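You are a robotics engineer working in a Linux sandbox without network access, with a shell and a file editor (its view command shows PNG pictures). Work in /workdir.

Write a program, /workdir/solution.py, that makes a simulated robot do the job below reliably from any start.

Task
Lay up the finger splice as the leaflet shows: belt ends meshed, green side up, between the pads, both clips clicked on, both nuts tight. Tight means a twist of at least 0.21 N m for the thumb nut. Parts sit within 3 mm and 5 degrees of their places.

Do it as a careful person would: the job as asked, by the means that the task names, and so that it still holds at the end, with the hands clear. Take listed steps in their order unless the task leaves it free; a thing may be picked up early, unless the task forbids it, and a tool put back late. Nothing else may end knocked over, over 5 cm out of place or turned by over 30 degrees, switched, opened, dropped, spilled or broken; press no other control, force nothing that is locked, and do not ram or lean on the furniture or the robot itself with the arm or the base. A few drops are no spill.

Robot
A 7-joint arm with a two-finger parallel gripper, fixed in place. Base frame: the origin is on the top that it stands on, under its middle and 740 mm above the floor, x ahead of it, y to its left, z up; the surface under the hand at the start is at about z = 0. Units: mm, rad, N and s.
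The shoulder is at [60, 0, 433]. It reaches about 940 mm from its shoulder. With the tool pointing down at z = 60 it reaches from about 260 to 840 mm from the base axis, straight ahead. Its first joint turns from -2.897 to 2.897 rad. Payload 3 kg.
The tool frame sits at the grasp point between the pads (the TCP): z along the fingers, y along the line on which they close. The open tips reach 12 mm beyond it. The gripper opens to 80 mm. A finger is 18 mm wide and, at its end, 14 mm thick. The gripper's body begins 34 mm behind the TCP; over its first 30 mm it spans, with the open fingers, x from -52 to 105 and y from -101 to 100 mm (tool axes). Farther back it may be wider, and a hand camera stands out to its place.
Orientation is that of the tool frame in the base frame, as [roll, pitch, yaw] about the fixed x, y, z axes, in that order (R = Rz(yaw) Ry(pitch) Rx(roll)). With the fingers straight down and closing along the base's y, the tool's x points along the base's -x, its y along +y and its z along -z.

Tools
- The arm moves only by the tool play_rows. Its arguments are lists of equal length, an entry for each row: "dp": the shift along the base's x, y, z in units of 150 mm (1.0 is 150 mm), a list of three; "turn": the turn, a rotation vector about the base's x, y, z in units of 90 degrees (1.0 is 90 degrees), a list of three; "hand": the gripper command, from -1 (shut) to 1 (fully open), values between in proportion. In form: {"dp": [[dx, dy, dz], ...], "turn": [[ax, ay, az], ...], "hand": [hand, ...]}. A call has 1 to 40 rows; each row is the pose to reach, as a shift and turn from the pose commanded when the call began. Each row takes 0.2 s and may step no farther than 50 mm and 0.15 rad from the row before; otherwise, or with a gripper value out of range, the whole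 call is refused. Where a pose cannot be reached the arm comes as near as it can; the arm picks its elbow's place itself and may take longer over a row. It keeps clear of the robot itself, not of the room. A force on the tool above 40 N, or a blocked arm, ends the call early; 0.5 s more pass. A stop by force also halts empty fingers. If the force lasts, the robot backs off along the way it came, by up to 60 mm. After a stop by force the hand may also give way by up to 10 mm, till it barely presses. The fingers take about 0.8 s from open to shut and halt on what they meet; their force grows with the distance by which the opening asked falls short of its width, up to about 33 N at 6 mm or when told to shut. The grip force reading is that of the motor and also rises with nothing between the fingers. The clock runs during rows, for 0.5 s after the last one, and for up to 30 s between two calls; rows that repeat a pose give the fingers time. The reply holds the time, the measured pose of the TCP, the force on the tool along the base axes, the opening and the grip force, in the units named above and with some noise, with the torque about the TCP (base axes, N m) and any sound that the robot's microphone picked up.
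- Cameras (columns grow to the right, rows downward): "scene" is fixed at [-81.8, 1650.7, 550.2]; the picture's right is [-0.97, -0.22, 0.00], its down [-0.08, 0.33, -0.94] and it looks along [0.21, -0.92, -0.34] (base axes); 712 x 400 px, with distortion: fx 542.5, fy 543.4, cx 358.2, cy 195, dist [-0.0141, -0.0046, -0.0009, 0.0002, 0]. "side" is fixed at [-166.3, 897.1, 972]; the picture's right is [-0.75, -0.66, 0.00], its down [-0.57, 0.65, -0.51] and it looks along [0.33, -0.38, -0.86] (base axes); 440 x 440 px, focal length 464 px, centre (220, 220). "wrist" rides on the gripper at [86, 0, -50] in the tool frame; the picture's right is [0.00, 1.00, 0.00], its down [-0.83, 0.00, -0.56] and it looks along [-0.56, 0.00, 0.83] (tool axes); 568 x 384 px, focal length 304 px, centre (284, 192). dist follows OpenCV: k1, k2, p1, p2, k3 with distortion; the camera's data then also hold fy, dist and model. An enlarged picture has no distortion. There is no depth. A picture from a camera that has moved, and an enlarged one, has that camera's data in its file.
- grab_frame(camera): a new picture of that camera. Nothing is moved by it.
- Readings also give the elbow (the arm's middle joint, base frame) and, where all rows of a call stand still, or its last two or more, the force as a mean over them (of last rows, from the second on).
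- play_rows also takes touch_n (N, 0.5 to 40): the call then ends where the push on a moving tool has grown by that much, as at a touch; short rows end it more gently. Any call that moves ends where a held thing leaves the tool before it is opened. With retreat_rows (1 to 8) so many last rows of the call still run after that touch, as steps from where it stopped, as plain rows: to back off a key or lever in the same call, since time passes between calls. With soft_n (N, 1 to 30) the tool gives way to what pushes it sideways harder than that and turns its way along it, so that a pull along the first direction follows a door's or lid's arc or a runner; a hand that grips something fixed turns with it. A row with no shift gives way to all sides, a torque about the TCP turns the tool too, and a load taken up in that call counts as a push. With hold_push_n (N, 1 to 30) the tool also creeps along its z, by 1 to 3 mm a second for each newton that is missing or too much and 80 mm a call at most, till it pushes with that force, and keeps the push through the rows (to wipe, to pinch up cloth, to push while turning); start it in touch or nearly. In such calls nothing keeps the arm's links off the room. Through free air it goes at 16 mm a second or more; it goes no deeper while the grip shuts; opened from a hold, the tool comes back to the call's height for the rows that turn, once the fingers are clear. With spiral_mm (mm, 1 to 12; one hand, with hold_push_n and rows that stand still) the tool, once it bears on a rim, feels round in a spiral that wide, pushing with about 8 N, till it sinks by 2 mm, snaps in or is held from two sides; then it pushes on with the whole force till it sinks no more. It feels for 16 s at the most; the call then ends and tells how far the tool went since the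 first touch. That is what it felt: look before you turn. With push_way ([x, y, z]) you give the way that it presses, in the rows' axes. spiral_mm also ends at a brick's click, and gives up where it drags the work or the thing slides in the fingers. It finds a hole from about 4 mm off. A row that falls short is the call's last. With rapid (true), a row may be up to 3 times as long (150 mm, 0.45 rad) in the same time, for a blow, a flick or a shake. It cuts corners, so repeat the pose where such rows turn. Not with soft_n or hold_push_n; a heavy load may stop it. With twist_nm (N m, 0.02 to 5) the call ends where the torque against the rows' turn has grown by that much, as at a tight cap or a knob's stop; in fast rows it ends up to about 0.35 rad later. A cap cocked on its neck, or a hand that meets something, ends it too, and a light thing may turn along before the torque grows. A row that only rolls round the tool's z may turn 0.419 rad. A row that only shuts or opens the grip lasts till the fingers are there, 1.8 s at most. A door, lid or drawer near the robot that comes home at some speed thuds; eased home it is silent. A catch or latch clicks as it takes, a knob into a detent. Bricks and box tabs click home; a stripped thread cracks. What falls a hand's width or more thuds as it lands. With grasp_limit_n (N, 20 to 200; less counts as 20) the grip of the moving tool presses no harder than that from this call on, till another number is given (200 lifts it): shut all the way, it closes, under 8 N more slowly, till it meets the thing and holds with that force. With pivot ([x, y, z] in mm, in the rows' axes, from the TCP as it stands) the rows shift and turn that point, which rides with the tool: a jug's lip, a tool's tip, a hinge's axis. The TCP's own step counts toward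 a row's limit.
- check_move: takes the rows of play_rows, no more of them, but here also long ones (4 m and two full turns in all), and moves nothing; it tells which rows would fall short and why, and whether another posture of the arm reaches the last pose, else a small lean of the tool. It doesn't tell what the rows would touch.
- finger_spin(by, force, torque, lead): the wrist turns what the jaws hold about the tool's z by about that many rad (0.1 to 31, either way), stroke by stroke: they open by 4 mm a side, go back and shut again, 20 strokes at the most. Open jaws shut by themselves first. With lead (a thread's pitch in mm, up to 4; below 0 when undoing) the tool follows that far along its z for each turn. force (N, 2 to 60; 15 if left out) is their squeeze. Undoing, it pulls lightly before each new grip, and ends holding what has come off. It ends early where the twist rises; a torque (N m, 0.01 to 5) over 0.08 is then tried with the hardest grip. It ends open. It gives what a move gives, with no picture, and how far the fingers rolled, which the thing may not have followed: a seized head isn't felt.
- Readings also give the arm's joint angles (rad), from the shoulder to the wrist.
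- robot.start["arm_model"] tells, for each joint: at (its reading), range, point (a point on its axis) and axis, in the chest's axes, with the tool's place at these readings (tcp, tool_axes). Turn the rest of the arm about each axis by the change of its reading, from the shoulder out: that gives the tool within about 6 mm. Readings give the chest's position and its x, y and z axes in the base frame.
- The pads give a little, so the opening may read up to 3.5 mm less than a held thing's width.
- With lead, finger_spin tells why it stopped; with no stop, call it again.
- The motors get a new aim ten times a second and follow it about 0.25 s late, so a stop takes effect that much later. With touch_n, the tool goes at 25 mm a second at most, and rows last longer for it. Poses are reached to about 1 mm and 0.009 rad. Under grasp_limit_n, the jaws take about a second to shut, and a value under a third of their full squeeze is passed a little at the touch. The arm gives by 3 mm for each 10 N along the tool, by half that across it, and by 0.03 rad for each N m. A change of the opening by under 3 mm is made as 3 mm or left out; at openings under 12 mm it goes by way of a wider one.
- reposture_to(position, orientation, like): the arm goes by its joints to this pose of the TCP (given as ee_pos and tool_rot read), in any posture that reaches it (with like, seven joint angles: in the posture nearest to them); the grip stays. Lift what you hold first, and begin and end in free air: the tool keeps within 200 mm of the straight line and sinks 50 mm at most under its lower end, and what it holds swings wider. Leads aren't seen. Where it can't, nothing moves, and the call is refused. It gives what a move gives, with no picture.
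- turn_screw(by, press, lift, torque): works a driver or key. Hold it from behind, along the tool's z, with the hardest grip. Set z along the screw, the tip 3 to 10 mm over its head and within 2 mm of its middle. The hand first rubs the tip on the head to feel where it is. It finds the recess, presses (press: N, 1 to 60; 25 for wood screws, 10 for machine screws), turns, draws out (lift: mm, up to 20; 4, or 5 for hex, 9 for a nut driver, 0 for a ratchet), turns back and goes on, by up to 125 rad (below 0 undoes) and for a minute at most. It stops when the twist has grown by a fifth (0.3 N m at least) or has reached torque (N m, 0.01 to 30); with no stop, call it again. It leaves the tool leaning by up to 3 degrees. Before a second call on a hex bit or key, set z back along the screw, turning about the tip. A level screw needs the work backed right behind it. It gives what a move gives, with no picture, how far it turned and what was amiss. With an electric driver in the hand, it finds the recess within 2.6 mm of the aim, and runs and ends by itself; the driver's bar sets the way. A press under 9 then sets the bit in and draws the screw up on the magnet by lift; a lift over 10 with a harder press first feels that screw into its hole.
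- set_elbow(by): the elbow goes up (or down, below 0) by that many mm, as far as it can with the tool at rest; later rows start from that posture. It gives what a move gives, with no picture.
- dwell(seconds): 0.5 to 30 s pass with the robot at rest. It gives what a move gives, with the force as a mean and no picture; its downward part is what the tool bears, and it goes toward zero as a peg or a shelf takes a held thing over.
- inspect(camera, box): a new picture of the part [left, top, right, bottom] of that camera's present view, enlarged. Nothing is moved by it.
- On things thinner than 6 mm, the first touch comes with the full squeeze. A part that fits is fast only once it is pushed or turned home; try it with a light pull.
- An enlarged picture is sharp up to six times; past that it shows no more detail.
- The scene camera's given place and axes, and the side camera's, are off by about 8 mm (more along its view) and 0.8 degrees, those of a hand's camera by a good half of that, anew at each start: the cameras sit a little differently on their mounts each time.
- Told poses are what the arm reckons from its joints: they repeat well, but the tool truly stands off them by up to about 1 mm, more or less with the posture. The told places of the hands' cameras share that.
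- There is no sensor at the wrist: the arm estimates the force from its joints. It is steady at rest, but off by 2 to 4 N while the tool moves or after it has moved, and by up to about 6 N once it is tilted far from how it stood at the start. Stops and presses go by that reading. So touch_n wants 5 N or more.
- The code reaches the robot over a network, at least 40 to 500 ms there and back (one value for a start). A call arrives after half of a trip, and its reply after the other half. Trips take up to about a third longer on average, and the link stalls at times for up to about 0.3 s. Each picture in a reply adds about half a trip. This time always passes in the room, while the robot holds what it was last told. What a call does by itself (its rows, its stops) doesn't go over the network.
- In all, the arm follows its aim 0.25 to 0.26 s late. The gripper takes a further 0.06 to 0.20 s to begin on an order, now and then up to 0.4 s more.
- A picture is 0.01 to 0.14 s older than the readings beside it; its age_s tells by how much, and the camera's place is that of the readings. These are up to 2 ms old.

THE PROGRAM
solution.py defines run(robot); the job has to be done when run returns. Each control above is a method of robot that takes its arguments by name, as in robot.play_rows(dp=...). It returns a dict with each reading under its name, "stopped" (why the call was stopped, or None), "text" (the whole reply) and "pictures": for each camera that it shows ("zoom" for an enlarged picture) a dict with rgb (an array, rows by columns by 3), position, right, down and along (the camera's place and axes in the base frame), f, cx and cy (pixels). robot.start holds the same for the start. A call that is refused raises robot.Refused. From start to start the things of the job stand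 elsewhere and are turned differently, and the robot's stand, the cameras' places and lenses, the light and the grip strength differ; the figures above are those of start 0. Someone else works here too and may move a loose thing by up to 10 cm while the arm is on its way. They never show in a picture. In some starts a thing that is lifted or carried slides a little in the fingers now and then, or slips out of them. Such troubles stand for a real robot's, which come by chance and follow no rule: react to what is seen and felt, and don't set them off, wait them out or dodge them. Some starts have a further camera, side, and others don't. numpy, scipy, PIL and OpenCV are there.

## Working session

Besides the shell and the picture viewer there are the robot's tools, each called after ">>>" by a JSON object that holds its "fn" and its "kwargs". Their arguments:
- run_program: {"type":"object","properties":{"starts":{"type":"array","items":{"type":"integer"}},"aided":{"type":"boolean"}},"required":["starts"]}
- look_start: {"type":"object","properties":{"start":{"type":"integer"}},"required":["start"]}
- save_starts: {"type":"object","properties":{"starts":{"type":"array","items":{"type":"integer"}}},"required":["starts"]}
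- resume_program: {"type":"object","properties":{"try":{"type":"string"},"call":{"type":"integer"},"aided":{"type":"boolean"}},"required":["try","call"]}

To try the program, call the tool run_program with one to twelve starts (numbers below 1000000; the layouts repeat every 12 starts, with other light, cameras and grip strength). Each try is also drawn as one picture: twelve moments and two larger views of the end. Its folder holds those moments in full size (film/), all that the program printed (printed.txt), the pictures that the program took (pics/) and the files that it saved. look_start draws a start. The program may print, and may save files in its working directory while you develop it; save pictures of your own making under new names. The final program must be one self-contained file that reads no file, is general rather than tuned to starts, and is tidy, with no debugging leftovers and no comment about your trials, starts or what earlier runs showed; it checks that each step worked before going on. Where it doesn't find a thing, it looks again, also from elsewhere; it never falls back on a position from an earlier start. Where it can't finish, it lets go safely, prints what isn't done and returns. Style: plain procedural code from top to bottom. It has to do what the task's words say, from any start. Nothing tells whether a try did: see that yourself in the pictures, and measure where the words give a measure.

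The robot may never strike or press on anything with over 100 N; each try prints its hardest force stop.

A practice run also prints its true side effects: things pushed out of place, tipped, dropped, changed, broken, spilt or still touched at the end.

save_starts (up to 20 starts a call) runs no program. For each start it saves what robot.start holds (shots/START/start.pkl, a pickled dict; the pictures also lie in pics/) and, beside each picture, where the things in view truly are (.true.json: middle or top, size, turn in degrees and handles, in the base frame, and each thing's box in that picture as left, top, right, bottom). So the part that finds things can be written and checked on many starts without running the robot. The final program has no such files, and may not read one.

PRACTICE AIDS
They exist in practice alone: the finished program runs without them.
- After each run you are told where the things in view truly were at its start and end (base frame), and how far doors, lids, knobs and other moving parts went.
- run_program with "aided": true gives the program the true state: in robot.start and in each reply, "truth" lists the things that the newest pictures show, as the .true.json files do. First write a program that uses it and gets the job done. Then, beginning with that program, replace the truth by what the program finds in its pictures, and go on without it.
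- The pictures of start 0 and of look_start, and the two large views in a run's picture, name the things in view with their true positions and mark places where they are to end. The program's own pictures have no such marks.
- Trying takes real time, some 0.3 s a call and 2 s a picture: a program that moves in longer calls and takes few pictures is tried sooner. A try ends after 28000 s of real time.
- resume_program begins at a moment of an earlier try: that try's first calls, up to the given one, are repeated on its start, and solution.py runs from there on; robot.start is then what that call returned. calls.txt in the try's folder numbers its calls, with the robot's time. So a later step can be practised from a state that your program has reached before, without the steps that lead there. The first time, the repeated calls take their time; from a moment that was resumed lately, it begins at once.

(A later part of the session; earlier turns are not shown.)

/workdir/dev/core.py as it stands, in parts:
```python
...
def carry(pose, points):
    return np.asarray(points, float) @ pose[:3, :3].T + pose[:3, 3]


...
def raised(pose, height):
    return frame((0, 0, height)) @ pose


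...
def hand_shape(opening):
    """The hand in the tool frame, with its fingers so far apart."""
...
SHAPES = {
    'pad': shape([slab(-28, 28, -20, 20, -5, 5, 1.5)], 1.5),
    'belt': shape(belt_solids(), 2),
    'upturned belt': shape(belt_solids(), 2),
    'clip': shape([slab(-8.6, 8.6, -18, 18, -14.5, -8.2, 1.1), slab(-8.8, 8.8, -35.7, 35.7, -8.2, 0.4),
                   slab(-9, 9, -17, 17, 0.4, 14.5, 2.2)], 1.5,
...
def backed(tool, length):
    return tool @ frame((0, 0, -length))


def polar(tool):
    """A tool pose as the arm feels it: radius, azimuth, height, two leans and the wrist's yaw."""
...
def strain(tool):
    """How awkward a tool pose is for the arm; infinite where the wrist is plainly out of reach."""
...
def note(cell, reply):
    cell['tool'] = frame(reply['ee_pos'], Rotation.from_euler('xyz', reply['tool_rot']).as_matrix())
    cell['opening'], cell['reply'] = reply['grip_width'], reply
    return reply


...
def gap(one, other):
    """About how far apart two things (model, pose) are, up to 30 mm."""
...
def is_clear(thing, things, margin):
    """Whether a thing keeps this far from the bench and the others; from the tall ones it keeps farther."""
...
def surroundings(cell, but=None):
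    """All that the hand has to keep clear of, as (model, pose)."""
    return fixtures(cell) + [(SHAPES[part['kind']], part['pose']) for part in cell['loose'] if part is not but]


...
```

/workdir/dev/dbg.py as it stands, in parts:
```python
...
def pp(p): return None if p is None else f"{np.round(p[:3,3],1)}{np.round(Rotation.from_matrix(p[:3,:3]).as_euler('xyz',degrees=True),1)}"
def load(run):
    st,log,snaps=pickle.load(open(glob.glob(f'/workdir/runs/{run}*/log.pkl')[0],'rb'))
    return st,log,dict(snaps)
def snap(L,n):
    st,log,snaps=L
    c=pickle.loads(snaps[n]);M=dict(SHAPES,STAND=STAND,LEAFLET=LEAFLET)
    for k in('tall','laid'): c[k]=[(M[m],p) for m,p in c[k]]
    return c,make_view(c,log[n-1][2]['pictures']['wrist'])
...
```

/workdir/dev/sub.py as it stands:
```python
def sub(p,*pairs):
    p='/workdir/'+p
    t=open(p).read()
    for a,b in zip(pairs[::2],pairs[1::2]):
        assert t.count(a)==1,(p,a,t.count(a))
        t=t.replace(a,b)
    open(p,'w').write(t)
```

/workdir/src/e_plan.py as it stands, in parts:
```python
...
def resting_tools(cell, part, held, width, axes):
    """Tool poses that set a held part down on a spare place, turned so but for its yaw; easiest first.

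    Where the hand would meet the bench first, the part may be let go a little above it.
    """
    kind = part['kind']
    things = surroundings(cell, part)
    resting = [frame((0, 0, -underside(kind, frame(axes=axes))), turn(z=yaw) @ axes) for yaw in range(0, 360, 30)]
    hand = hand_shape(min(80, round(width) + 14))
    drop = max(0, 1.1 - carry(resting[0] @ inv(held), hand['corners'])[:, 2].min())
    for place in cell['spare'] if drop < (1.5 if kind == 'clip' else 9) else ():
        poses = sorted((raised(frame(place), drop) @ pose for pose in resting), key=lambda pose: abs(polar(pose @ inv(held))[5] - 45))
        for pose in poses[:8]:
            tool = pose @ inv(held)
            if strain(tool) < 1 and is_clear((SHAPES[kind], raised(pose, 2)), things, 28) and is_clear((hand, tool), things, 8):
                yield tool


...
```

```bash
cd /workdir; cut -c1-260 runs/036_start8/trace.txt
```

```text
[0 0s] STEP 2 belt
[1 0s] choose_grasp belt polar [467.75  34.35  48.35  10.49 -17.03  31.65] w 40 open 45 cost 14.3 final False 
[3 261s] look_again False [472. 322.  40.][180.   0.  66.] 
[7 268s] find_near belt near [472. 322.  40.] -> [472.3 321.6  40.1][-169.2   -4.2   65.8] in jig [11.4 23.2 39.5][-169.2   -4.2   20.6] off [110.8   25.55] 
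[8 268s] choose_grasp belt polar [559.37  39.62  56.74  -6.92  34.46  30.23] w 40 open 62 cost 20.1 final False 
[10 274s] look_again True [472.3 321.7  40.2][-169.2   -4.3   65.8] 
[13 280s] grip True opening 38.5 held [23.3  0.5 36.1][  -0.    37.7 -179.9] 
[15 282s]   ! check_move would fall short: row 6, 7, 8 (row 6: joint 5, 7 at its end (1 is at the shoulder); short by 15.0 mm and 0.227 rad; another posture of the arm reaches the last pose) 
[16 282s]   ! check_move would fall short: row 5, 6, 7 (row 5: the arm would meet the robot's body; short by 7.0 mm and 0.105 rad; another posture of the arm reaches the last pose) 
[21 294s]   ! play_rows stopped in row 8: TOUCH [-4.7, 6.8, 3.6]
[23 298s]   ! play_rows stopped in row 7: the force on the tool passed its limit at 48 N (the readings are from after the stop); the commanded pose is now the measured one [-1.6, 5.1, 3.2]
[23 298s] set_down [315.1 392.3   2.9][  0.    0.  -84.1] 
[25 305s] tidy_arm done 
[26 305s] choose_grasp belt polar [472.6   57.42  13.2    0.    -0.    38.47] w 40 open 62 cost 0.0 final True 
[28 308s] look_again True [318.7 355.2   2.7][  0.    0.  -84.4] 
[29 308s] choose_grasp belt polar [443.91  54.45  13.24   0.01  -0.02  41.13] w 40 open 62 cost 0.0 final True 
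[31 310s] look_again True [318.7 355.3   2.7][ -0.   -0.  -84.4] 
[34 316s] grip True opening 38.7 held [ 5.8  0.2 10.7][179.8   0.2   0.1] 
[36 318s] check_hold True [ 6.   0.1 10.4][179.8   0.4   0.1] sup 0.89 
[41 328s] check_hold True [ 6.2  0.1 12.5][179.9   0.4  -0. ] sup 0.90 
[42 332s] lower belt 0.2 [-0.2   0.23  0.2  -0.03  0.06 -0.04] 
[46 337s] is_seated True 
[46 337s] fit_part =========== belt done (5.4s)
```

```bash
cd /workdir; python3 - <<'P'
import sys; sys.path.insert(0,'/workdir/dev')
from dbg import *
L=load('036_start8')
c,v=snap(L,[k for k in L[2] if k<20][-1])
for n in range(18,25):
    name,kw,r=L[1][n-1]
    if 'ee_pos' in r:
        note(c,r); T=c['tool']; H=hand_shape(round(c['opening']))
        print(n,name,pp(T),T[:3,2],polar(T),r['grip_width'],'low',carry(T,H['corners'])[:,2].min().round(1),[round(gap((H,T),t),1) for t in surroundings(c)],np.round(r['joint angles'],2),r['elbow'],r['ft_force'])
P
```

```text
18 play_rows [318.1 360.  142.3][178.7  82.2 -84.9] [-0.11  0.98 -0.14] [442.96  54.36 142.3    0.96  -1.07  41.85] 38.5 low 45.8 [np.float64(26.2), 30.0, 30.0, 30.0, 30.0, 30.0, 30.0, 30.0, 30.0, 30.0, 30.0, 30.0] [-0.58  1.11  0.93  2.49  1.62  0.62 -3.34] [350.9, -113.0, 528.9] [-3.2, 6.9, 3.6]
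19 play_rows [318.  360.  142.4][178.4  82.3 -85.2] [-0.11  0.98 -0.13] [442.9   54.37 142.4    0.96  -1.07  41.81] 38.5 low 45.7 [np.float64(24.7), 30.0, 30.0, 30.0, 30.0, 30.0, 30.0, 30.0, 30.0, 30.0, 30.0, 30.0] [-0.58  1.11  0.93  2.49  1.62  0.62 -3.34] [350.9, -113.0, 528.9] [-3.1, 6.8, 3.6]
20 play_rows [318.2 359.  112.7][-177.8   82.2  -81.7] [-0.1   0.99 -0.14] [442.21  54.28 112.7    0.96  -1.07  42.09] 38.5 low 16.1 [np.float64(12.7), 30.0, 30.0, 30.0, 30.0, 30.0, 30.0, 30.0, 30.0, 30.0, 30.0, 30.0] [-0.54  1.18  0.86  2.44  1.6   0.64 -3.38] [360.0, -107.0, 505.0] [-3.5, 5.2, 2.3]
21 play_rows [318.8 360.   98.6][-177.    81.9  -80.9] [-0.1   0.98 -0.14] [443.37  54.29  98.6    0.95  -1.07  42.2 ] 38.5 low 2.4 [np.float64(7.5), 30.0, 30.0, 30.0, 30.0, 30.0, 30.0, 30.0, 30.0, 30.0, 30.0, 30.0] [-0.52  1.2   0.83  2.41  1.58  0.64 -3.39] [364.0, -102.8, 494.0] [-4.7, 6.8, 3.6]
22 play_rows [318.8 360.   98.5][-177.    81.9  -80.9] [-0.1   0.98 -0.14] [443.37  54.29  98.5    0.95  -1.07  42.2 ] 54.6 low 2.3 [np.float64(7.4), 30.0, 30.0, 30.0, 30.0, 30.0, 30.0, 30.0, 30.0, 30.0, 30.0, 30.0] [-0.52  1.2   0.83  2.41  1.58  0.64 -3.39] [364.0, -102.8, 494.0] [-5.0, 5.7, 2.0]
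23 play_rows [316.  320.5 114.1][ 136.1   88.2 -127.5] [-0.11  0.99 -0.02] [410.19  51.38 114.1    1.1   -1.09  43.81] 54.6 low 9.1 [np.float64(0.3), 30.0, 30.0, 30.0, 30.0, 30.0, 30.0, 30.0, 30.0, 30.0, 30.0, 30.0] [-0.62  1.16  0.77  2.48  1.4   0.79 -3.28] [348.0, -136.9, 504.2] [-1.6, 5.1, 3.2]
24 play_rows [359.3 376.7 369.3][-163.7   14.8  -82.2] [ 0.24  0.28 -0.93] [481.13  51.53 369.3   -0.02  -0.38  44.18] 54.6 low 344.6 [30.0, 30.0, 30.0, 30.0, 30.0, 30.0, 30.0, 30.0, 30.0, 30.0, 30.0, 30.0] [ 0.08 -0.35  0.88  2.62  0.57  0.42 -1.17] [-5.0, 58.0, 747.9] [-0.9, 1.6, -0.6]
```

View /workdir/runs/036_start8/film.png

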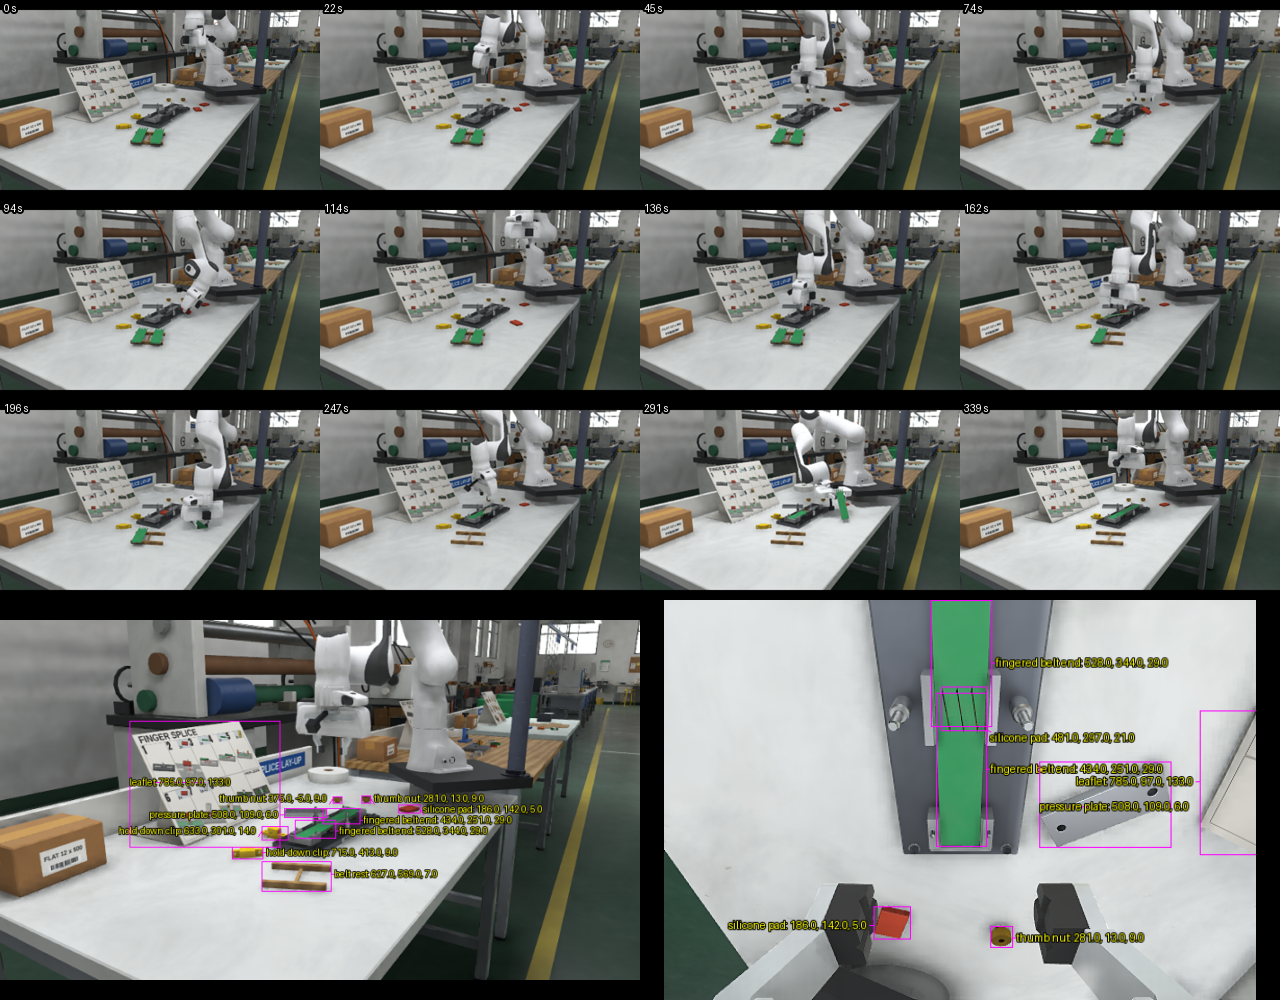

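```bash
cd /workdir; python3 - <<'P'
import sys; sys.path.insert(0,'dev')
from sub import sub
sub('src/e_plan.py',
'''            if strain(tool) < 1 and is_clear((SHAPES[kind], raised(pose, 2)), things, 28) and is_clear((hand, tool), things, 8):
                yield tool
''','''            if strain(tool) < 1 and is_clear((SHAPES[kind], raised(pose, 2)), things, 28):
                if all(is_clear((hand, backed(tool, back)), things, 8) for back in (0, 35, 70)):
                    yield tool
''')
P
dev/mk.sh tail.py; cp -r src dev/src_037
```

```text
(no output)
```

>>> {"fn": "run_program", "kwargs": {"starts": [7,100,101,102,104,105,106,107,108,109,110,111]}}

```text
start 7: the program ran to its end; ended at 1333 s after 479 calls; force stops 0; side effects: none; picture: runs/037_start7/film.png
truly, at the start (base frame, mm): fingered belt end middle [131.0, 784.0, 17.0], turned -109.0 degrees; silicone pad middle [78.0, 310.0, 5.0], turned -125.0 degrees; fingered belt end middle [201.0, 760.0, 17.0], turned -109.0 degrees; silicone pad middle [192.0, 77.0, 5.0], turned -101.0 degrees; pressure plate middle [372.0, 382.0, 6.0], turned -131.0 degrees; hold-down clip middle [369.0, 687.0, 14.0], turned -95.0 degrees; thumb nut middle [290.0, 155.0, 9.0], turned -4.0 degrees; hold-down clip middle [432.0, 738.0, 9.0], turned -81.0 degrees; thumb nut middle [414.0, 133.0, 9.0], turned -124.0 degrees
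truly, at the end (base frame, mm): fingered belt end middle [230.0, 385.0, 28.0], turned 90.0 degrees; silicone pad middle [230.0, 450.0, 21.0], turned -89.0 degrees; fingered belt end middle [230.0, 516.0, 28.0], turned -90.0 degrees; silicone pad middle [230.0, 450.0, 36.0], turned -89.0 degrees; pressure plate middle [231.0, 450.0, 47.0], turned -90.0 degrees; hold-down clip middle [230.0, 572.0, 46.0], turned -90.0 degrees; thumb nut middle [278.0, 450.0, 62.0], turned 64.0 degrees; hold-down clip middle [230.0, 328.0, 46.0], turned 90.0 degrees; thumb nut middle [182.0, 450.0, 62.0], turned -4.0 degrees; leaflet middle [567.0, 419.0, 133.0], turned -87.0 degrees; belt rest middle [167.0, 781.0, 7.0], turned -109.0 degrees
solution.py:1527: UserWarning: Gimbal lock detected. Setting third angle to zero since it is not possible to uniquely determine all angles.
  s = show(cell, r, *a)
The splice is laid up.

start 100: the program ran to its end; ended at 1158 s after 369 calls; force stops 0; side effects: none; picture: runs/037_start100/film.png
truly, at the start (base frame, mm): fingered belt end middle [585.0, 331.0, 17.0], turned -146.0 degrees; silicone pad middle [256.0, -143.0, 5.0], turned -110.0 degrees; fingered belt end middle [626.0, 269.0, 17.0], turned -146.0 degrees; silicone pad middle [137.0, -175.0, 5.0], turned -143.0 degrees; pressure plate middle [445.0, -78.0, 6.0], turned -75.0 degrees; hold-down clip middle [623.0, 47.0, 9.0], turned -34.0 degrees; thumb nut middle [334.0, -225.0, 9.0], turned -170.0 degrees; hold-down clip middle [820.0, 270.0, 9.0], turned 16.0 degrees; thumb nut middle [186.0, -212.0, 9.0], turned 158.0 degrees; leaflet middle [745.0, -93.0, 133.0], turned -138.0 degrees
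truly, at the end (base frame, mm): fingered belt end middle [364.0, 38.0, 29.0], turned 45.0 degrees; silicone pad middle [410.0, 85.0, 21.0], turned 45.0 degrees; fingered belt end middle [457.0, 132.0, 29.0], turned -135.0 degrees; silicone pad middle [411.0, 85.0, 36.0], turned -135.0 degrees; pressure plate middle [444.0, -32.0, 6.0], turned -43.0 degrees; hold-down clip middle [496.0, 171.0, 46.0], turned 45.0 degrees; thumb nut middle [334.0, -225.0, 9.0], turned -170.0 degrees; hold-down clip middle [324.0, -1.0, 46.0], turned -135.0 degrees; thumb nut middle [186.0, -212.0, 9.0], turned 158.0 degrees; leaflet middle [745.0, -93.0, 133.0], turned -138.0 degrees; belt rest middle [613.0, 305.0, 7.0], turned -146.0 degrees
solution.py:1527: UserWarning: Gimbal lock detected. Setting third angle to zero since it is not possible to uniquely determine all angles.
  s = show(cell, r, *a)
Stopped: the plate would not go in. Not done: pressure plate, back nut, front nut

start 101: the program ran to its end; ended at 1028 s after 351 calls; force stops 0; side effects: none; picture: runs/037_start101/film.png
truly, at the start (base frame, mm): fingered belt end middle [608.0, 409.0, 17.0], turned -108.0 degrees; silicone pad middle [193.0, 31.0, 5.0], turned -14.0 degrees; fingered belt end middle [679.0, 386.0, 17.0], turned -108.0 degrees; silicone pad middle [225.0, -55.0, 5.0], turned -113.0 degrees; pressure plate middle [540.0, -26.0, 6.0], turned 155.0 degrees; hold-down clip middle [775.0, 190.0, 9.0], turned 50.0 degrees; thumb nut middle [311.0, -67.0, 9.0], turned -105.0 degrees; hold-down clip middle [818.0, 344.0, 9.0], turned -46.0 degrees; thumb nut middle [243.0, -138.0, 9.0], turned -168.0 degrees; belt rest middle [646.0, 406.0, 7.0], turned -108.0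 degrees
truly, at the end (base frame, mm): fingered belt end middle [528.0, 202.0, 28.0], turned -135.0 degrees; silicone pad middle [481.0, 156.0, 21.0], turned 45.0 degrees; fingered belt end middle [434.0, 109.0, 28.0], turned 45.0 degrees; silicone pad middle [480.0, 155.0, 36.0], turned -135.0 degrees; pressure plate middle [481.0, 156.0, 47.0], turned -135.0 degrees; hold-down clip middle [567.0, 242.0, 46.0], turned 45.0 degrees; thumb nut middle [515.0, 122.0, 62.0], turned -142.0 degrees; hold-down clip middle [395.0, 69.0, 46.0], turned 45.0 degrees; thumb nut middle [447.0, 189.0, 62.0], turned -116.0 degrees; belt rest middle [646.0, 406.0, 7.0], turned -108.0 degrees; leaflet middle [757.0, -61.0, 133.0], turned -134.0 degrees
solution.py:1527: UserWarning: Gimbal lock detected. Setting third angle to zero since it is not possible to uniquely determine all angles.
  s = show(cell, r, *a)
The splice is laid up.

start 102: the program ran to its end; ended at 1021 s after 329 calls; force stops 0; side effects: none; picture: runs/037_start102/film.png
truly, at the start (base frame, mm): fingered belt end middle [598.0, 355.0, 17.0], turned -154.0 degrees; silicone pad middle [191.0, 23.0, 5.0], turned -119.0 degrees; fingered belt end middle [630.0, 288.0, 17.0], turned -154.0 degrees; silicone pad middle [143.0, -133.0, 5.0], turned 68.0 degrees; pressure plate middle [464.0, -50.0, 6.0], turned 30.0 degrees; hold-down clip middle [576.0, 98.0, 14.0], turned -158.0 degrees; thumb nut middle [244.0, -213.0, 9.0], turned -133.0 degrees; hold-down clip middle [680.0, 125.0, 9.0], turned 108.0 degrees; thumb nut middle [98.0, -221.0, 9.0], turned 137.0 degrees; belt rest middle [622.0, 325.0, 7.0], turned -154.0 degrees
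truly, at the end (base frame, mm): fingered belt end middle [363.0, 38.0, 28.0], turned 45.0 degrees; silicone pad middle [410.0, 85.0, 21.0], turned 45.0 degrees; fingered belt end middle [457.0, 132.0, 28.0], turned -135.0 degrees; silicone pad middle [410.0, 85.0, 36.0], turned -135.0 degrees; pressure plate middle [410.0, 84.0, 47.0], turned 45.0 degrees; hold-down clip middle [496.0, 171.0, 46.0], turned -135.0 degrees; thumb nut middle [444.0, 51.0, 62.0], turned -147.0 degrees; hold-down clip middle [324.0, -1.0, 46.0], turned 45.0 degrees; thumb nut middle [376.0, 119.0, 62.0], turned -173.0 degrees; belt rest middle [622.0, 325.0, 7.0], turned -154.0 degrees; leaflet middle [612.0, -234.0, 133.0], turned -135.0 degrees
The splice is laid up.

start 104: the program ran to its end; ended at 850 s after 319 calls; force stops 0; side effects: none; picture: runs/037_start104/film.png
truly, at the start (base frame, mm): fingered belt end middle [590.0, 573.0, 17.0], turned -111.0 degrees; silicone pad middle [268.0, 229.0, 5.0], turned -96.0 degrees; fingered belt end middle [659.0, 547.0, 17.0], turned -111.0 degrees; silicone pad middle [186.0, 142.0, 5.0], turned -155.0 degrees; pressure plate middle [508.0, 109.0, 6.0], turned -106.0 degrees; hold-down clip middle [633.0, 301.0, 14.0], turned -136.0 degrees; thumb nut middle [375.0, -5.0, 9.0], turned -123.0 degrees; hold-down clip middle [715.0, 413.0, 9.0], turned -94.0 degrees; thumb nut middle [281.0, 13.0, 9.0], turned -167.0 degrees; leaflet middle [785.0, 97.0, 133.0], turned -133.0 degrees; roll of belting middle [311.0, -354.0, 20.0], turned 45.0 degrees
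truly, at the end (base frame, mm): fingered belt end middle [528.0, 344.0, 28.0], turned -135.0 degrees; silicone pad middle [481.0, 297.0, 21.0], turned 45.0 degrees; fingered belt end middle [434.0, 251.0, 28.0], turned 45.0 degrees; silicone pad middle [481.0, 297.0, 36.0], turned -135.0 degrees; pressure plate middle [481.0, 297.0, 47.0], turned -135.0 degrees; hold-down clip middle [567.0, 383.0, 46.0], turned -135.0 degrees; thumb nut middle [515.0, 263.0, 62.0], turned -73.0 degrees; hold-down clip middle [395.0, 211.0, 46.0], turned 45.0 degrees; thumb nut middle [447.0, 331.0, 62.0], turned -164.0 degrees; belt rest middle [628.0, 568.0, 7.0], turned -111.0 degrees; leaflet middle [785.0, 97.0, 133.0], turned -133.0 degrees
The splice is laid up.

start 105: the program ran to its end; ended at 776 s after 263 calls; force stops 0; side effects: none; picture: runs/037_start105/film.png
truly, at the start (base frame, mm): fingered belt end middle [757.0, -105.0, 17.0], turned -146.0 degrees; silicone pad middle [230.0, -246.0, 5.0], turned -151.0 degrees; fingered belt end middle [799.0, -166.0, 17.0], turned -146.0 degrees; silicone pad middle [144.0, -150.0, 5.0], turned -54.0 degrees; pressure plate middle [374.0, -372.0, 6.0], turned -110.0 degrees; hold-down clip middle [687.0, -305.0, 14.0], turned -158.0 degrees; thumb nut middle [152.0, -337.0, 9.0], turned -151.0 degrees; hold-down clip middle [714.0, -389.0, 9.0], turned 61.0 degrees; thumb nut middle [119.0, -271.0, 9.0], turned -162.0 degrees; leaflet middle [428.0, -561.0, 133.0], turned 175.0 degrees
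truly, at the end (base frame, mm): fingered belt end middle [517.0, -230.0, 28.0], turned 180.0 degrees; silicone pad middle [451.0, -230.0, 21.0], turned 0.0 degrees; fingered belt end middle [385.0, -230.0, 28.0], turned 0.0 degrees; silicone pad middle [450.0, -230.0, 36.0], turned 0.0 degrees; pressure plate middle [451.0, -230.0, 47.0], turned 0.0 degrees; hold-down clip middle [572.0, -230.0, 46.0], turned -180.0 degrees; thumb nut middle [450.0, -278.0, 62.0], turned -175.0 degrees; hold-down clip middle [328.0, -230.0, 46.0], turned 0.0 degrees; thumb nut middle [450.0, -182.0, 62.0], turned -161.0 degrees; leaflet middle [428.0, -561.0, 133.0], turned 175.0 degrees; belt rest middle [786.0, -131.0, 7.0], turned -146.0 degrees
The splice is laid up.

start 106: the program ran to its end; ended at 928 s after 322 calls; force stops 0; side effects: none; picture: runs/037_start106/film.png
truly, at the start (base frame, mm): fingered belt end middle [591.0, 470.0, 17.0], turned -124.0 degrees; silicone pad middle [319.0, 153.0, 5.0], turned -168.0 degrees; fingered belt end middle [652.0, 428.0, 17.0], turned -124.0 degrees; silicone pad middle [211.0, 109.0, 5.0], turned -139.0 degrees; pressure plate middle [521.0, -31.0, 6.0], turned 115.0 degrees; hold-down clip middle [766.0, 171.0, 9.0], turned -77.0 degrees; thumb nut middle [354.0, -172.0, 9.0], turned -146.0 degrees; hold-down clip middle [840.0, 309.0, 9.0], turned 50.0 degrees; thumb nut middle [238.0, -109.0, 9.0], turned -149.0 degrees; leaflet middle [747.0, -70.0, 133.0], turned -132.0 degrees
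truly, at the end (base frame, mm): fingered belt end middle [434.0, 108.0, 28.0], turned 45.0 degrees; silicone pad middle [481.0, 156.0, 21.0], turned -135.0 degrees; fingered belt end middle [528.0, 202.0, 28.0], turned -135.0 degrees; silicone pad middle [481.0, 156.0, 36.0], turned 45.0 degrees; pressure plate middle [481.0, 156.0, 47.0], turned -135.0 degrees; hold-down clip middle [567.0, 242.0, 46.0], turned 45.0 degrees; thumb nut middle [515.0, 122.0, 62.0], turned -94.0 degrees; hold-down clip middle [395.0, 69.0, 46.0], turned 45.0 degrees; thumb nut middle [447.0, 189.0, 62.0], turned 124.0 degrees; leaflet middle [747.0, -70.0, 133.0], turned -132.0 degrees; belt rest middle [626.0, 457.0, 7.0], turned -124.0 degrees
solution.py:1527: UserWarning: Gimbal lock detected. Setting third angle to zero since it is not possible to uniquely determine all angles.
  s = show(cell, r, *a)
The splice is laid up.

start 107: the program ran to its end; ended at 879 s after 289 calls; force stops 0; side effects: none; picture: runs/037_start107/film.png
truly, at the start (base frame, mm): fingered belt end middle [758.0, -187.0, 17.0], turned 177.0 degrees; silicone pad middle [219.0, -228.0, 5.0], turned 107.0 degrees; fingered belt end middle [754.0, -261.0, 17.0], turned 177.0 degrees; silicone pad middle [64.0, -331.0, 5.0], turned 171.0 degrees; pressure plate middle [271.0, -24.0, 6.0], turned -109.0 degrees; hold-down clip middle [674.0, -435.0, 14.0], turned 167.0 degrees; thumb nut middle [233.0, -297.0, 9.0], turned 177.0 degrees; hold-down clip middle [767.0, -414.0, 9.0], turned 30.0 degrees; thumb nut middle [5.0, -230.0, 9.0], turned -7.0 degrees; leaflet middle [378.0, -494.0, 133.0], turned -170.0 degrees; roll of belting middle [-130.0, -570.0, 20.0],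 turned 0.0 degrees
truly, at the end (base frame, mm): fingered belt end middle [384.0, -230.0, 28.0], turned 0.0 degrees; silicone pad middle [450.0, -230.0, 21.0], turned -180.0 degrees; fingered belt end middle [517.0, -230.0, 28.0], turned 180.0 degrees; silicone pad middle [450.0, -230.0, 36.0], turned 0.0 degrees; pressure plate middle [450.0, -230.0, 47.0], turned 0.0 degrees; hold-down clip middle [572.0, -230.0, 46.0], turned 180.0 degrees; thumb nut middle [450.0, -278.0, 62.0], turned 165.0 degrees; hold-down clip middle [328.0, -230.0, 46.0], turned 0.0 degrees; thumb nut middle [450.0, -182.0, 62.0], turned 5.0 degrees; leaflet middle [378.0, -494.0, 133.0], turned -170.0 degrees; belt rest middle [765.0, -226.0, 7.0], turned 177.0 degrees
solution.py:1527: UserWarning: Gimbal lock detected. Setting third angle to zero since it is not possible to uniquely determine all angles.
  s = show(cell, r, *a)
The splice is laid up.

start 108: the program ran to its end; ended at 886 s after 260 calls; force stops 0; side effects: none; picture: runs/037_start108/film.png
truly, at the start (base frame, mm): fingered belt end middle [119.0, 717.0, 17.0], turned -51.0 degrees; silicone pad middle [131.0, 268.0, 5.0], turned -39.0 degrees; fingered belt end middle [177.0, 763.0, 17.0], turned -51.0 degrees; silicone pad middle [242.0, 48.0, 5.0], turned 158.0 degrees; pressure plate middle [376.0, -34.0, 6.0], turned 65.0 degrees; hold-down clip middle [363.0, 694.0, 14.0], turned -77.0 degrees; thumb nut middle [379.0, 233.0, 9.0], turned -58.0 degrees; hold-down clip middle [349.0, 618.0, 14.0], turned -118.0 degrees; thumb nut middle [274.0, 154.0, 9.0], turned -57.0 degrees; belt rest middle [142.0, 747.0, 7.0], turned -51.0 degrees; leaflet middle [567.0, 428.0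, 133.0], turned -101.0 degrees
truly, at the end (base frame, mm): fingered belt end middle [230.0, 516.0, 28.0], turned -90.0 degrees; silicone pad middle [230.0, 450.0, 21.0], turned -90.0 degrees; fingered belt end middle [230.0, 384.0, 28.0], turned 90.0 degrees; silicone pad middle [230.0, 450.0, 36.0], turned -91.0 degrees; pressure plate middle [230.0, 451.0, 47.0], turned -90.0 degrees; hold-down clip middle [230.0, 328.0, 46.0], turned -90.0 degrees; thumb nut middle [278.0, 450.0, 62.0], turned 35.0 degrees; hold-down clip middle [230.0, 572.0, 46.0], turned -90.0 degrees; thumb nut middle [182.0, 450.0, 62.0], turned -83.0 degrees; belt rest middle [143.0, 748.0, 7.0], turned -51.0 degrees; leaflet middle [567.0, 428.0, 133.0], turned -101.0 degrees
The splice is laid up.

start 109: the program ran to its end; ended at 816 s after 281 calls; force stops 0; side effects: none; picture: runs/037_start109/film.png
truly, at the start (base frame, mm): fingered belt end middle [616.0, 545.0, 17.0], turned -102.0 degrees; silicone pad middle [287.0, 198.0, 5.0], turned -92.0 degrees; fingered belt end middle [688.0, 529.0, 17.0], turned -102.0 degrees; silicone pad middle [319.0, 9.0, 5.0], turned -107.0 degrees; pressure plate middle [568.0, 98.0, 6.0], turned 14.0 degrees; hold-down clip middle [726.0, 391.0, 9.0], turned 33.0 degrees; thumb nut middle [459.0, -42.0, 9.0], turned -121.0 degrees; hold-down clip middle [726.0, 276.0, 9.0], turned -24.0 degrees; thumb nut middle [415.0, -88.0, 9.0], turned -151.0 degrees; belt rest middle [654.0, 546.0, 7.0], turned -102.0 degrees
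truly, at the end (base frame, mm): fingered belt end middle [528.0, 273.0, 28.0], turned -135.0 degrees; silicone pad middle [481.0, 227.0, 21.0], turned 45.0 degrees; fingered belt end middle [434.0, 179.0, 28.0], turned 45.0 degrees; silicone pad middle [480.0, 226.0, 36.0], turned 45.0 degrees; pressure plate middle [482.0, 226.0, 47.0], turned 45.0 degrees; hold-down clip middle [395.0, 140.0, 46.0], turned 45.0 degrees; thumb nut middle [515.0, 192.0, 62.0], turned -65.0 degrees; hold-down clip middle [567.0, 312.0, 46.0], turned 45.0 degrees; thumb nut middle [447.0, 260.0, 62.0], turned -105.0 degrees; leaflet middle [739.0, -7.0, 133.0], turned -136.0 degrees; belt rest middle [653.0, 546.0, 7.0], turned -102.0 degrees
solution.py:1527: UserWarning: Gimbal lock detected. Setting third angle to zero since it is not possible to uniquely determine all angles.
  s = show(cell, r, *a)
The splice is laid up.

start 110: the program ran to its end; ended at 931 s after 301 calls; force stops 0; side effects: none; picture: runs/037_start110/film.png
truly, at the start (base frame, mm): fingered belt end middle [559.0, 470.0, 17.0], turned -121.0 degrees; silicone pad middle [239.0, 20.0, 5.0], turned -132.0 degrees; fingered belt end middle [622.0, 432.0, 17.0], turned -121.0 degrees; silicone pad middle [277.0, -66.0, 5.0], turned -153.0 degrees; pressure plate middle [258.0, -286.0, 6.0], turned -25.0 degrees; hold-down clip middle [709.0, 267.0, 9.0], turned -134.0 degrees; thumb nut middle [320.0, -137.0, 9.0], turned 162.0 degrees; hold-down clip middle [834.0, 274.0, 14.0], turned -135.0 degrees; thumb nut middle [229.0, -123.0, 9.0], turned -108.0 degrees; leaflet middle [641.0, -87.0, 133.0], turned -146.0 degrees
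truly, at the end (base frame, mm): fingered belt end middle [434.0, 109.0, 28.0], turned 45.0 degrees; silicone pad middle [482.0, 156.0, 21.0], turned 45.0 degrees; fingered belt end middle [528.0, 202.0, 28.0], turned -135.0 degrees; silicone pad middle [481.0, 156.0, 36.0], turned 45.0 degrees; pressure plate middle [481.0, 155.0, 47.0], turned 45.0 degrees; hold-down clip middle [567.0, 242.0, 46.0], turned 45.0 degrees; thumb nut middle [515.0, 122.0, 62.0], turned -116.0 degrees; hold-down clip middle [395.0, 69.0, 46.0], turned -135.0 degrees; thumb nut middle [447.0, 189.0, 62.0], turned -79.0 degrees; leaflet middle [641.0, -87.0, 133.0], turned -146.0 degrees; belt rest middle [595.0, 459.0, 7.0], turned -121.0 degrees
solution.py:1527: UserWarning: Gimbal lock detected. Setting third angle to zero since it is not possible to uniquely determine all angles.
  s = show(cell, r, *a)
The splice is laid up.

start 111: the program ran to its end; ended at 988 s after 339 calls; force stops 0; side effects: none; picture: runs/037_start111/film.png
truly, at the start (base frame, mm): fingered belt end middle [681.0, 431.0, 17.0], turned -141.0 degrees; silicone pad middle [244.0, 128.0, 5.0], turned -162.0 degrees; fingered belt end middle [727.0, 373.0, 17.0], turned -141.0 degrees; silicone pad middle [187.0, -52.0, 5.0], turned -128.0 degrees; pressure plate middle [435.0, -66.0, 6.0], turned 161.0 degrees; hold-down clip middle [681.0, 221.0, 9.0], turned 45.0 degrees; thumb nut middle [353.0, -21.0, 9.0], turned -142.0 degrees; hold-down clip middle [807.0, 302.0, 9.0], turned -80.0 degrees; thumb nut middle [308.0, -50.0, 9.0], turned -165.0 degrees
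truly, at the end (base frame, mm): fingered belt end middle [435.0, 109.0, 28.0], turned 45.0 degrees; silicone pad middle [481.0, 156.0, 21.0], turned 45.0 degrees; fingered belt end middle [528.0, 202.0, 28.0], turned -135.0 degrees; silicone pad middle [481.0, 156.0, 36.0], turned 44.0 degrees; pressure plate middle [481.0, 156.0, 47.0], turned -135.0 degrees; hold-down clip middle [567.0, 242.0, 46.0], turned 45.0 degrees; thumb nut middle [515.0, 122.0, 62.0], turned -125.0 degrees; hold-down clip middle [395.0, 69.0, 46.0], turned 45.0 degrees; thumb nut middle [447.0, 189.0, 62.0], turned -125.0 degrees; leaflet middle [668.0, -120.0, 133.0], turned -140.0 degrees; belt rest middle [711.0, 407.0, 7.0], turned -141.0 degrees
solution.py:1527: UserWarning: Gimbal lock detected. Setting third angle to zero since it is not possible to uniquely determine all angles.
  s = show(cell, r, *a)
The splice is laid up.
```

```bash
cd /workdir; sed -n '/STEP 6/,$p' runs/037_start100/trace.txt | cut -c1-210 | head -70; for d in runs/037_*; do echo $d $(grep fit_part $d/trace.txt | sed -E 's/\[([0-9]+) .*=== ([a-z]+).*/\2@\1/' | tr '\n' ' '); done
```

```text
[294 589s] STEP 6 plate
[295 589s] choose_grasp plate polar [392.23 -11.41  14.62   0.06   0.03  26.11] w 50 open 72 cost 0.0 final True 
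[297 595s] look_again True [444.8 -77.9   5.8][  0.1   0.1 -75.3] 
[300 602s] grip True opening 49.7 held [-0.9 -0.1  8.3][-179.9    0.   -90.1] 
[302 604s] check_hold True [-0.5  0.3  8.2][179.9   0.1 -90.1] sup 0.84 
[304 607s]   ! play_rows heard: thud / stopped in row 9: the held thing left the tool; the commanded pose is now the measured one [0.0, -0.5, -1.6]
[308 613s] find_near plate near [441.3 -19.4  99.7] -> [442.8 -31.5   5.4][ -0.3   1.6 -43.5] in jig [ -58.4 -105.6    5.3][ -0.4   1.6 -88.3] off [191.71  42.82] (14.8s)
[308 613s] choose_grasp plate None (14.5s)
[312 648s] find_near plate near [442.85 -31.53   5.38] -> [442.7 -31.8   5.4][ -0.3   1.6 -43.5] in jig [ -58.6 -105.7    5.2][ -0.3   1.6 -88.4] off [191.82  42.78] (19.9s)
[312 648s] choose_grasp plate None (14.1s)
[316 683s] find_near plate near [442.71 -31.78   5.35] -> [442.7 -31.6   5. ][ -0.2   1.4 -43.5] in jig [ -58.5 -105.5    4.9][ -0.2   1.4 -88.3] off [191.58  42.96] (21.2s)
[316 683s] choose_grasp plate None (14.8s)
[320 719s] find_near plate near [442.66 -31.57   4.98] -> [443.  -31.5   5.2][ -0.4   1.5 -43.5] in jig [ -58.3 -105.7    5.1][ -0.4   1.5 -88.3] off [191.74  42.97] (17.2s)
[320 719s] choose_grasp plate None (13.6s)
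[324 754s] find_near plate near [442.96 -31.54   5.22] -> [442.7 -31.7   5.1][ -0.3   1.5 -43.5] in jig [ -58.6 -105.6    5. ][ -0.4   1.5 -88.4] off [191.74  43.05] (16.9s)
[324 754s] choose_grasp plate None (13.9s)
[328 790s] find_near plate near [442.69 -31.66   5.1 ] -> [442.8 -31.3   5.6][ -0.4   1.8 -43.5] in jig [ -58.3 -105.5    5.5][ -0.4   1.8 -88.4] off [191.56  42.73] (16.4s)
[328 790s] choose_grasp plate None (13.7s)
[332 826s] find_near plate near [442.82 -31.33   5.61] -> [442.9 -31.6   5.8][ -0.4   1.8 -43.4] in jig [ -58.4 -105.7    5.7][ -0.4   1.9 -88.3] off [191.78  42.48] (21.5s)
[332 826s] choose_grasp plate None (14.6s)
[336 861s] find_near plate near [442.89 -31.64   5.83] -> [442.8 -31.5   5.7][ -0.4   1.5 -43.5] in jig [ -58.5 -105.6    5.6][ -0.5   1.5 -88.3] off [191.65  42.58] (17.0s)
[336 861s] choose_grasp plate None (14.6s)
[340 897s] find_near plate near [442.77 -31.55   5.69] -> [442.9 -31.6   5.1][ -0.3   1.5 -43.5] in jig [ -58.4 -105.7    5. ][ -0.3   1.6 -88.3] off [191.77  43.05] (20.2s)
[340 897s] choose_grasp plate None (14.5s)
[344 932s] find_near plate near [442.94 -31.59   5.08] -> [443.1 -31.5   5.1][ -0.5   1.5 -43.5] in jig [ -58.2 -105.8    5. ][ -0.5   1.5 -88.4] off [191.83  43.13] (15.2s)
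[344 932s] choose_grasp plate None (13.5s)
[348 967s] find_near plate near [443.1  -31.48   5.14] -> [442.8 -31.5   5.3][ -0.3   1.5 -43.5] in jig [ -58.4 -105.6    5.2][ -0.3   1.5 -88.3] off [191.61  42.77] (15.8s)
[348 967s] choose_grasp plate None (13.3s)
[352 1001s] find_near plate near [442.76 -31.53   5.29] -> [442.9 -31.7   5.5][ -0.2   1.4 -43.5] in jig [ -58.5 -105.8    5.4][ -0.2   1.4 -88.3] off [191.85  42.42] (16.6s)
[352 1001s] choose_grasp plate None (13.9s)
[356 1037s] find_near plate near [442.89 -31.74   5.51] -> [443.2 -31.6   5.1][ -0.2   1.5 -43.5] in jig [ -58.2 -105.9    5. ][ -0.2   1.6 -88.3] off [191.9   42.91] (17.7s)
[356 1037s] choose_grasp plate None (13.3s)
[360 1072s] find_near plate near [443.15 -31.58   5.09] -> [442.9 -31.7   4.8][ -0.1   1.5 -43.4] in jig [ -58.4 -105.8    4.7][ -0.2   1.5 -88.3] off [191.86  43.15] (15.3s)
[360 1072s] choose_grasp plate None (13.3s)
[364 1106s] find_near plate near [442.95 -31.72   4.78] -> [442.8 -31.5   5.4][ -0.3   1.5 -43.5] in jig [ -58.4 -105.6    5.3][ -0.3   1.5 -88.4] off [191.67  42.62] (14.9s)
[364 1106s] choose_grasp plate None (13.1s)
[368 1140s] find_near plate near [442.82 -31.47   5.43] -> [442.9 -31.8   5.5][ -0.3   1.5 -43.5] in jig [ -58.5 -105.9    5.4][ -0.3   1.5 -88.3] off [191.94  42.61] (16.2s)
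runs/037_start100 pad@78 belt@95 belt@113 clip@161 clip@276 pad@294
runs/037_start101 pad@59 belt@88 belt@112 clip@163 clip@226 pad@243 plate@260 nut@298 nut@350
runs/037_start102 pad@56 belt@76 belt@94 clip@113 clip@144 pad@175 plate@192 nut@260 nut@328
runs/037_start104 pad@43 belt@68 belt@99 clip@119 clip@166 pad@197 plate@214 nut@252 nut@318
runs/037_start105 pad@44 belt@61 belt@85 clip@105 clip@137 pad@170 plate@187 nut@225 nut@262
runs/037_start106 pad@42 belt@59 belt@77 clip@135 clip@186 pad@217 plate@234 nut@269 nut@321
runs/037_start107 pad@44 belt@61 belt@79 clip@113 clip@164 pad@182 plate@201 nut@236 nut@288
runs/037_start108 pad@45 belt@62 belt@80 clip@100 clip@118 pad@153 plate@184 nut@220 nut@259
runs/037_start109 pad@44 belt@63 belt@81 clip@128 clip@174 pad@192 plate@209 nut@245 nut@280
runs/037_start110 pad@43 belt@62 belt@92 clip@139 clip@178 pad@196 plate@215 nut@251 nut@300
runs/037_start111 pad@59 belt@76 belt@94 clip@142 clip@194 pad@225 plate@242 nut@286 nut@338
runs/037_start7 pad@197 belt@217 belt@235 clip@257 clip@312 pad@350 plate@376 nut@415 nut@478
```

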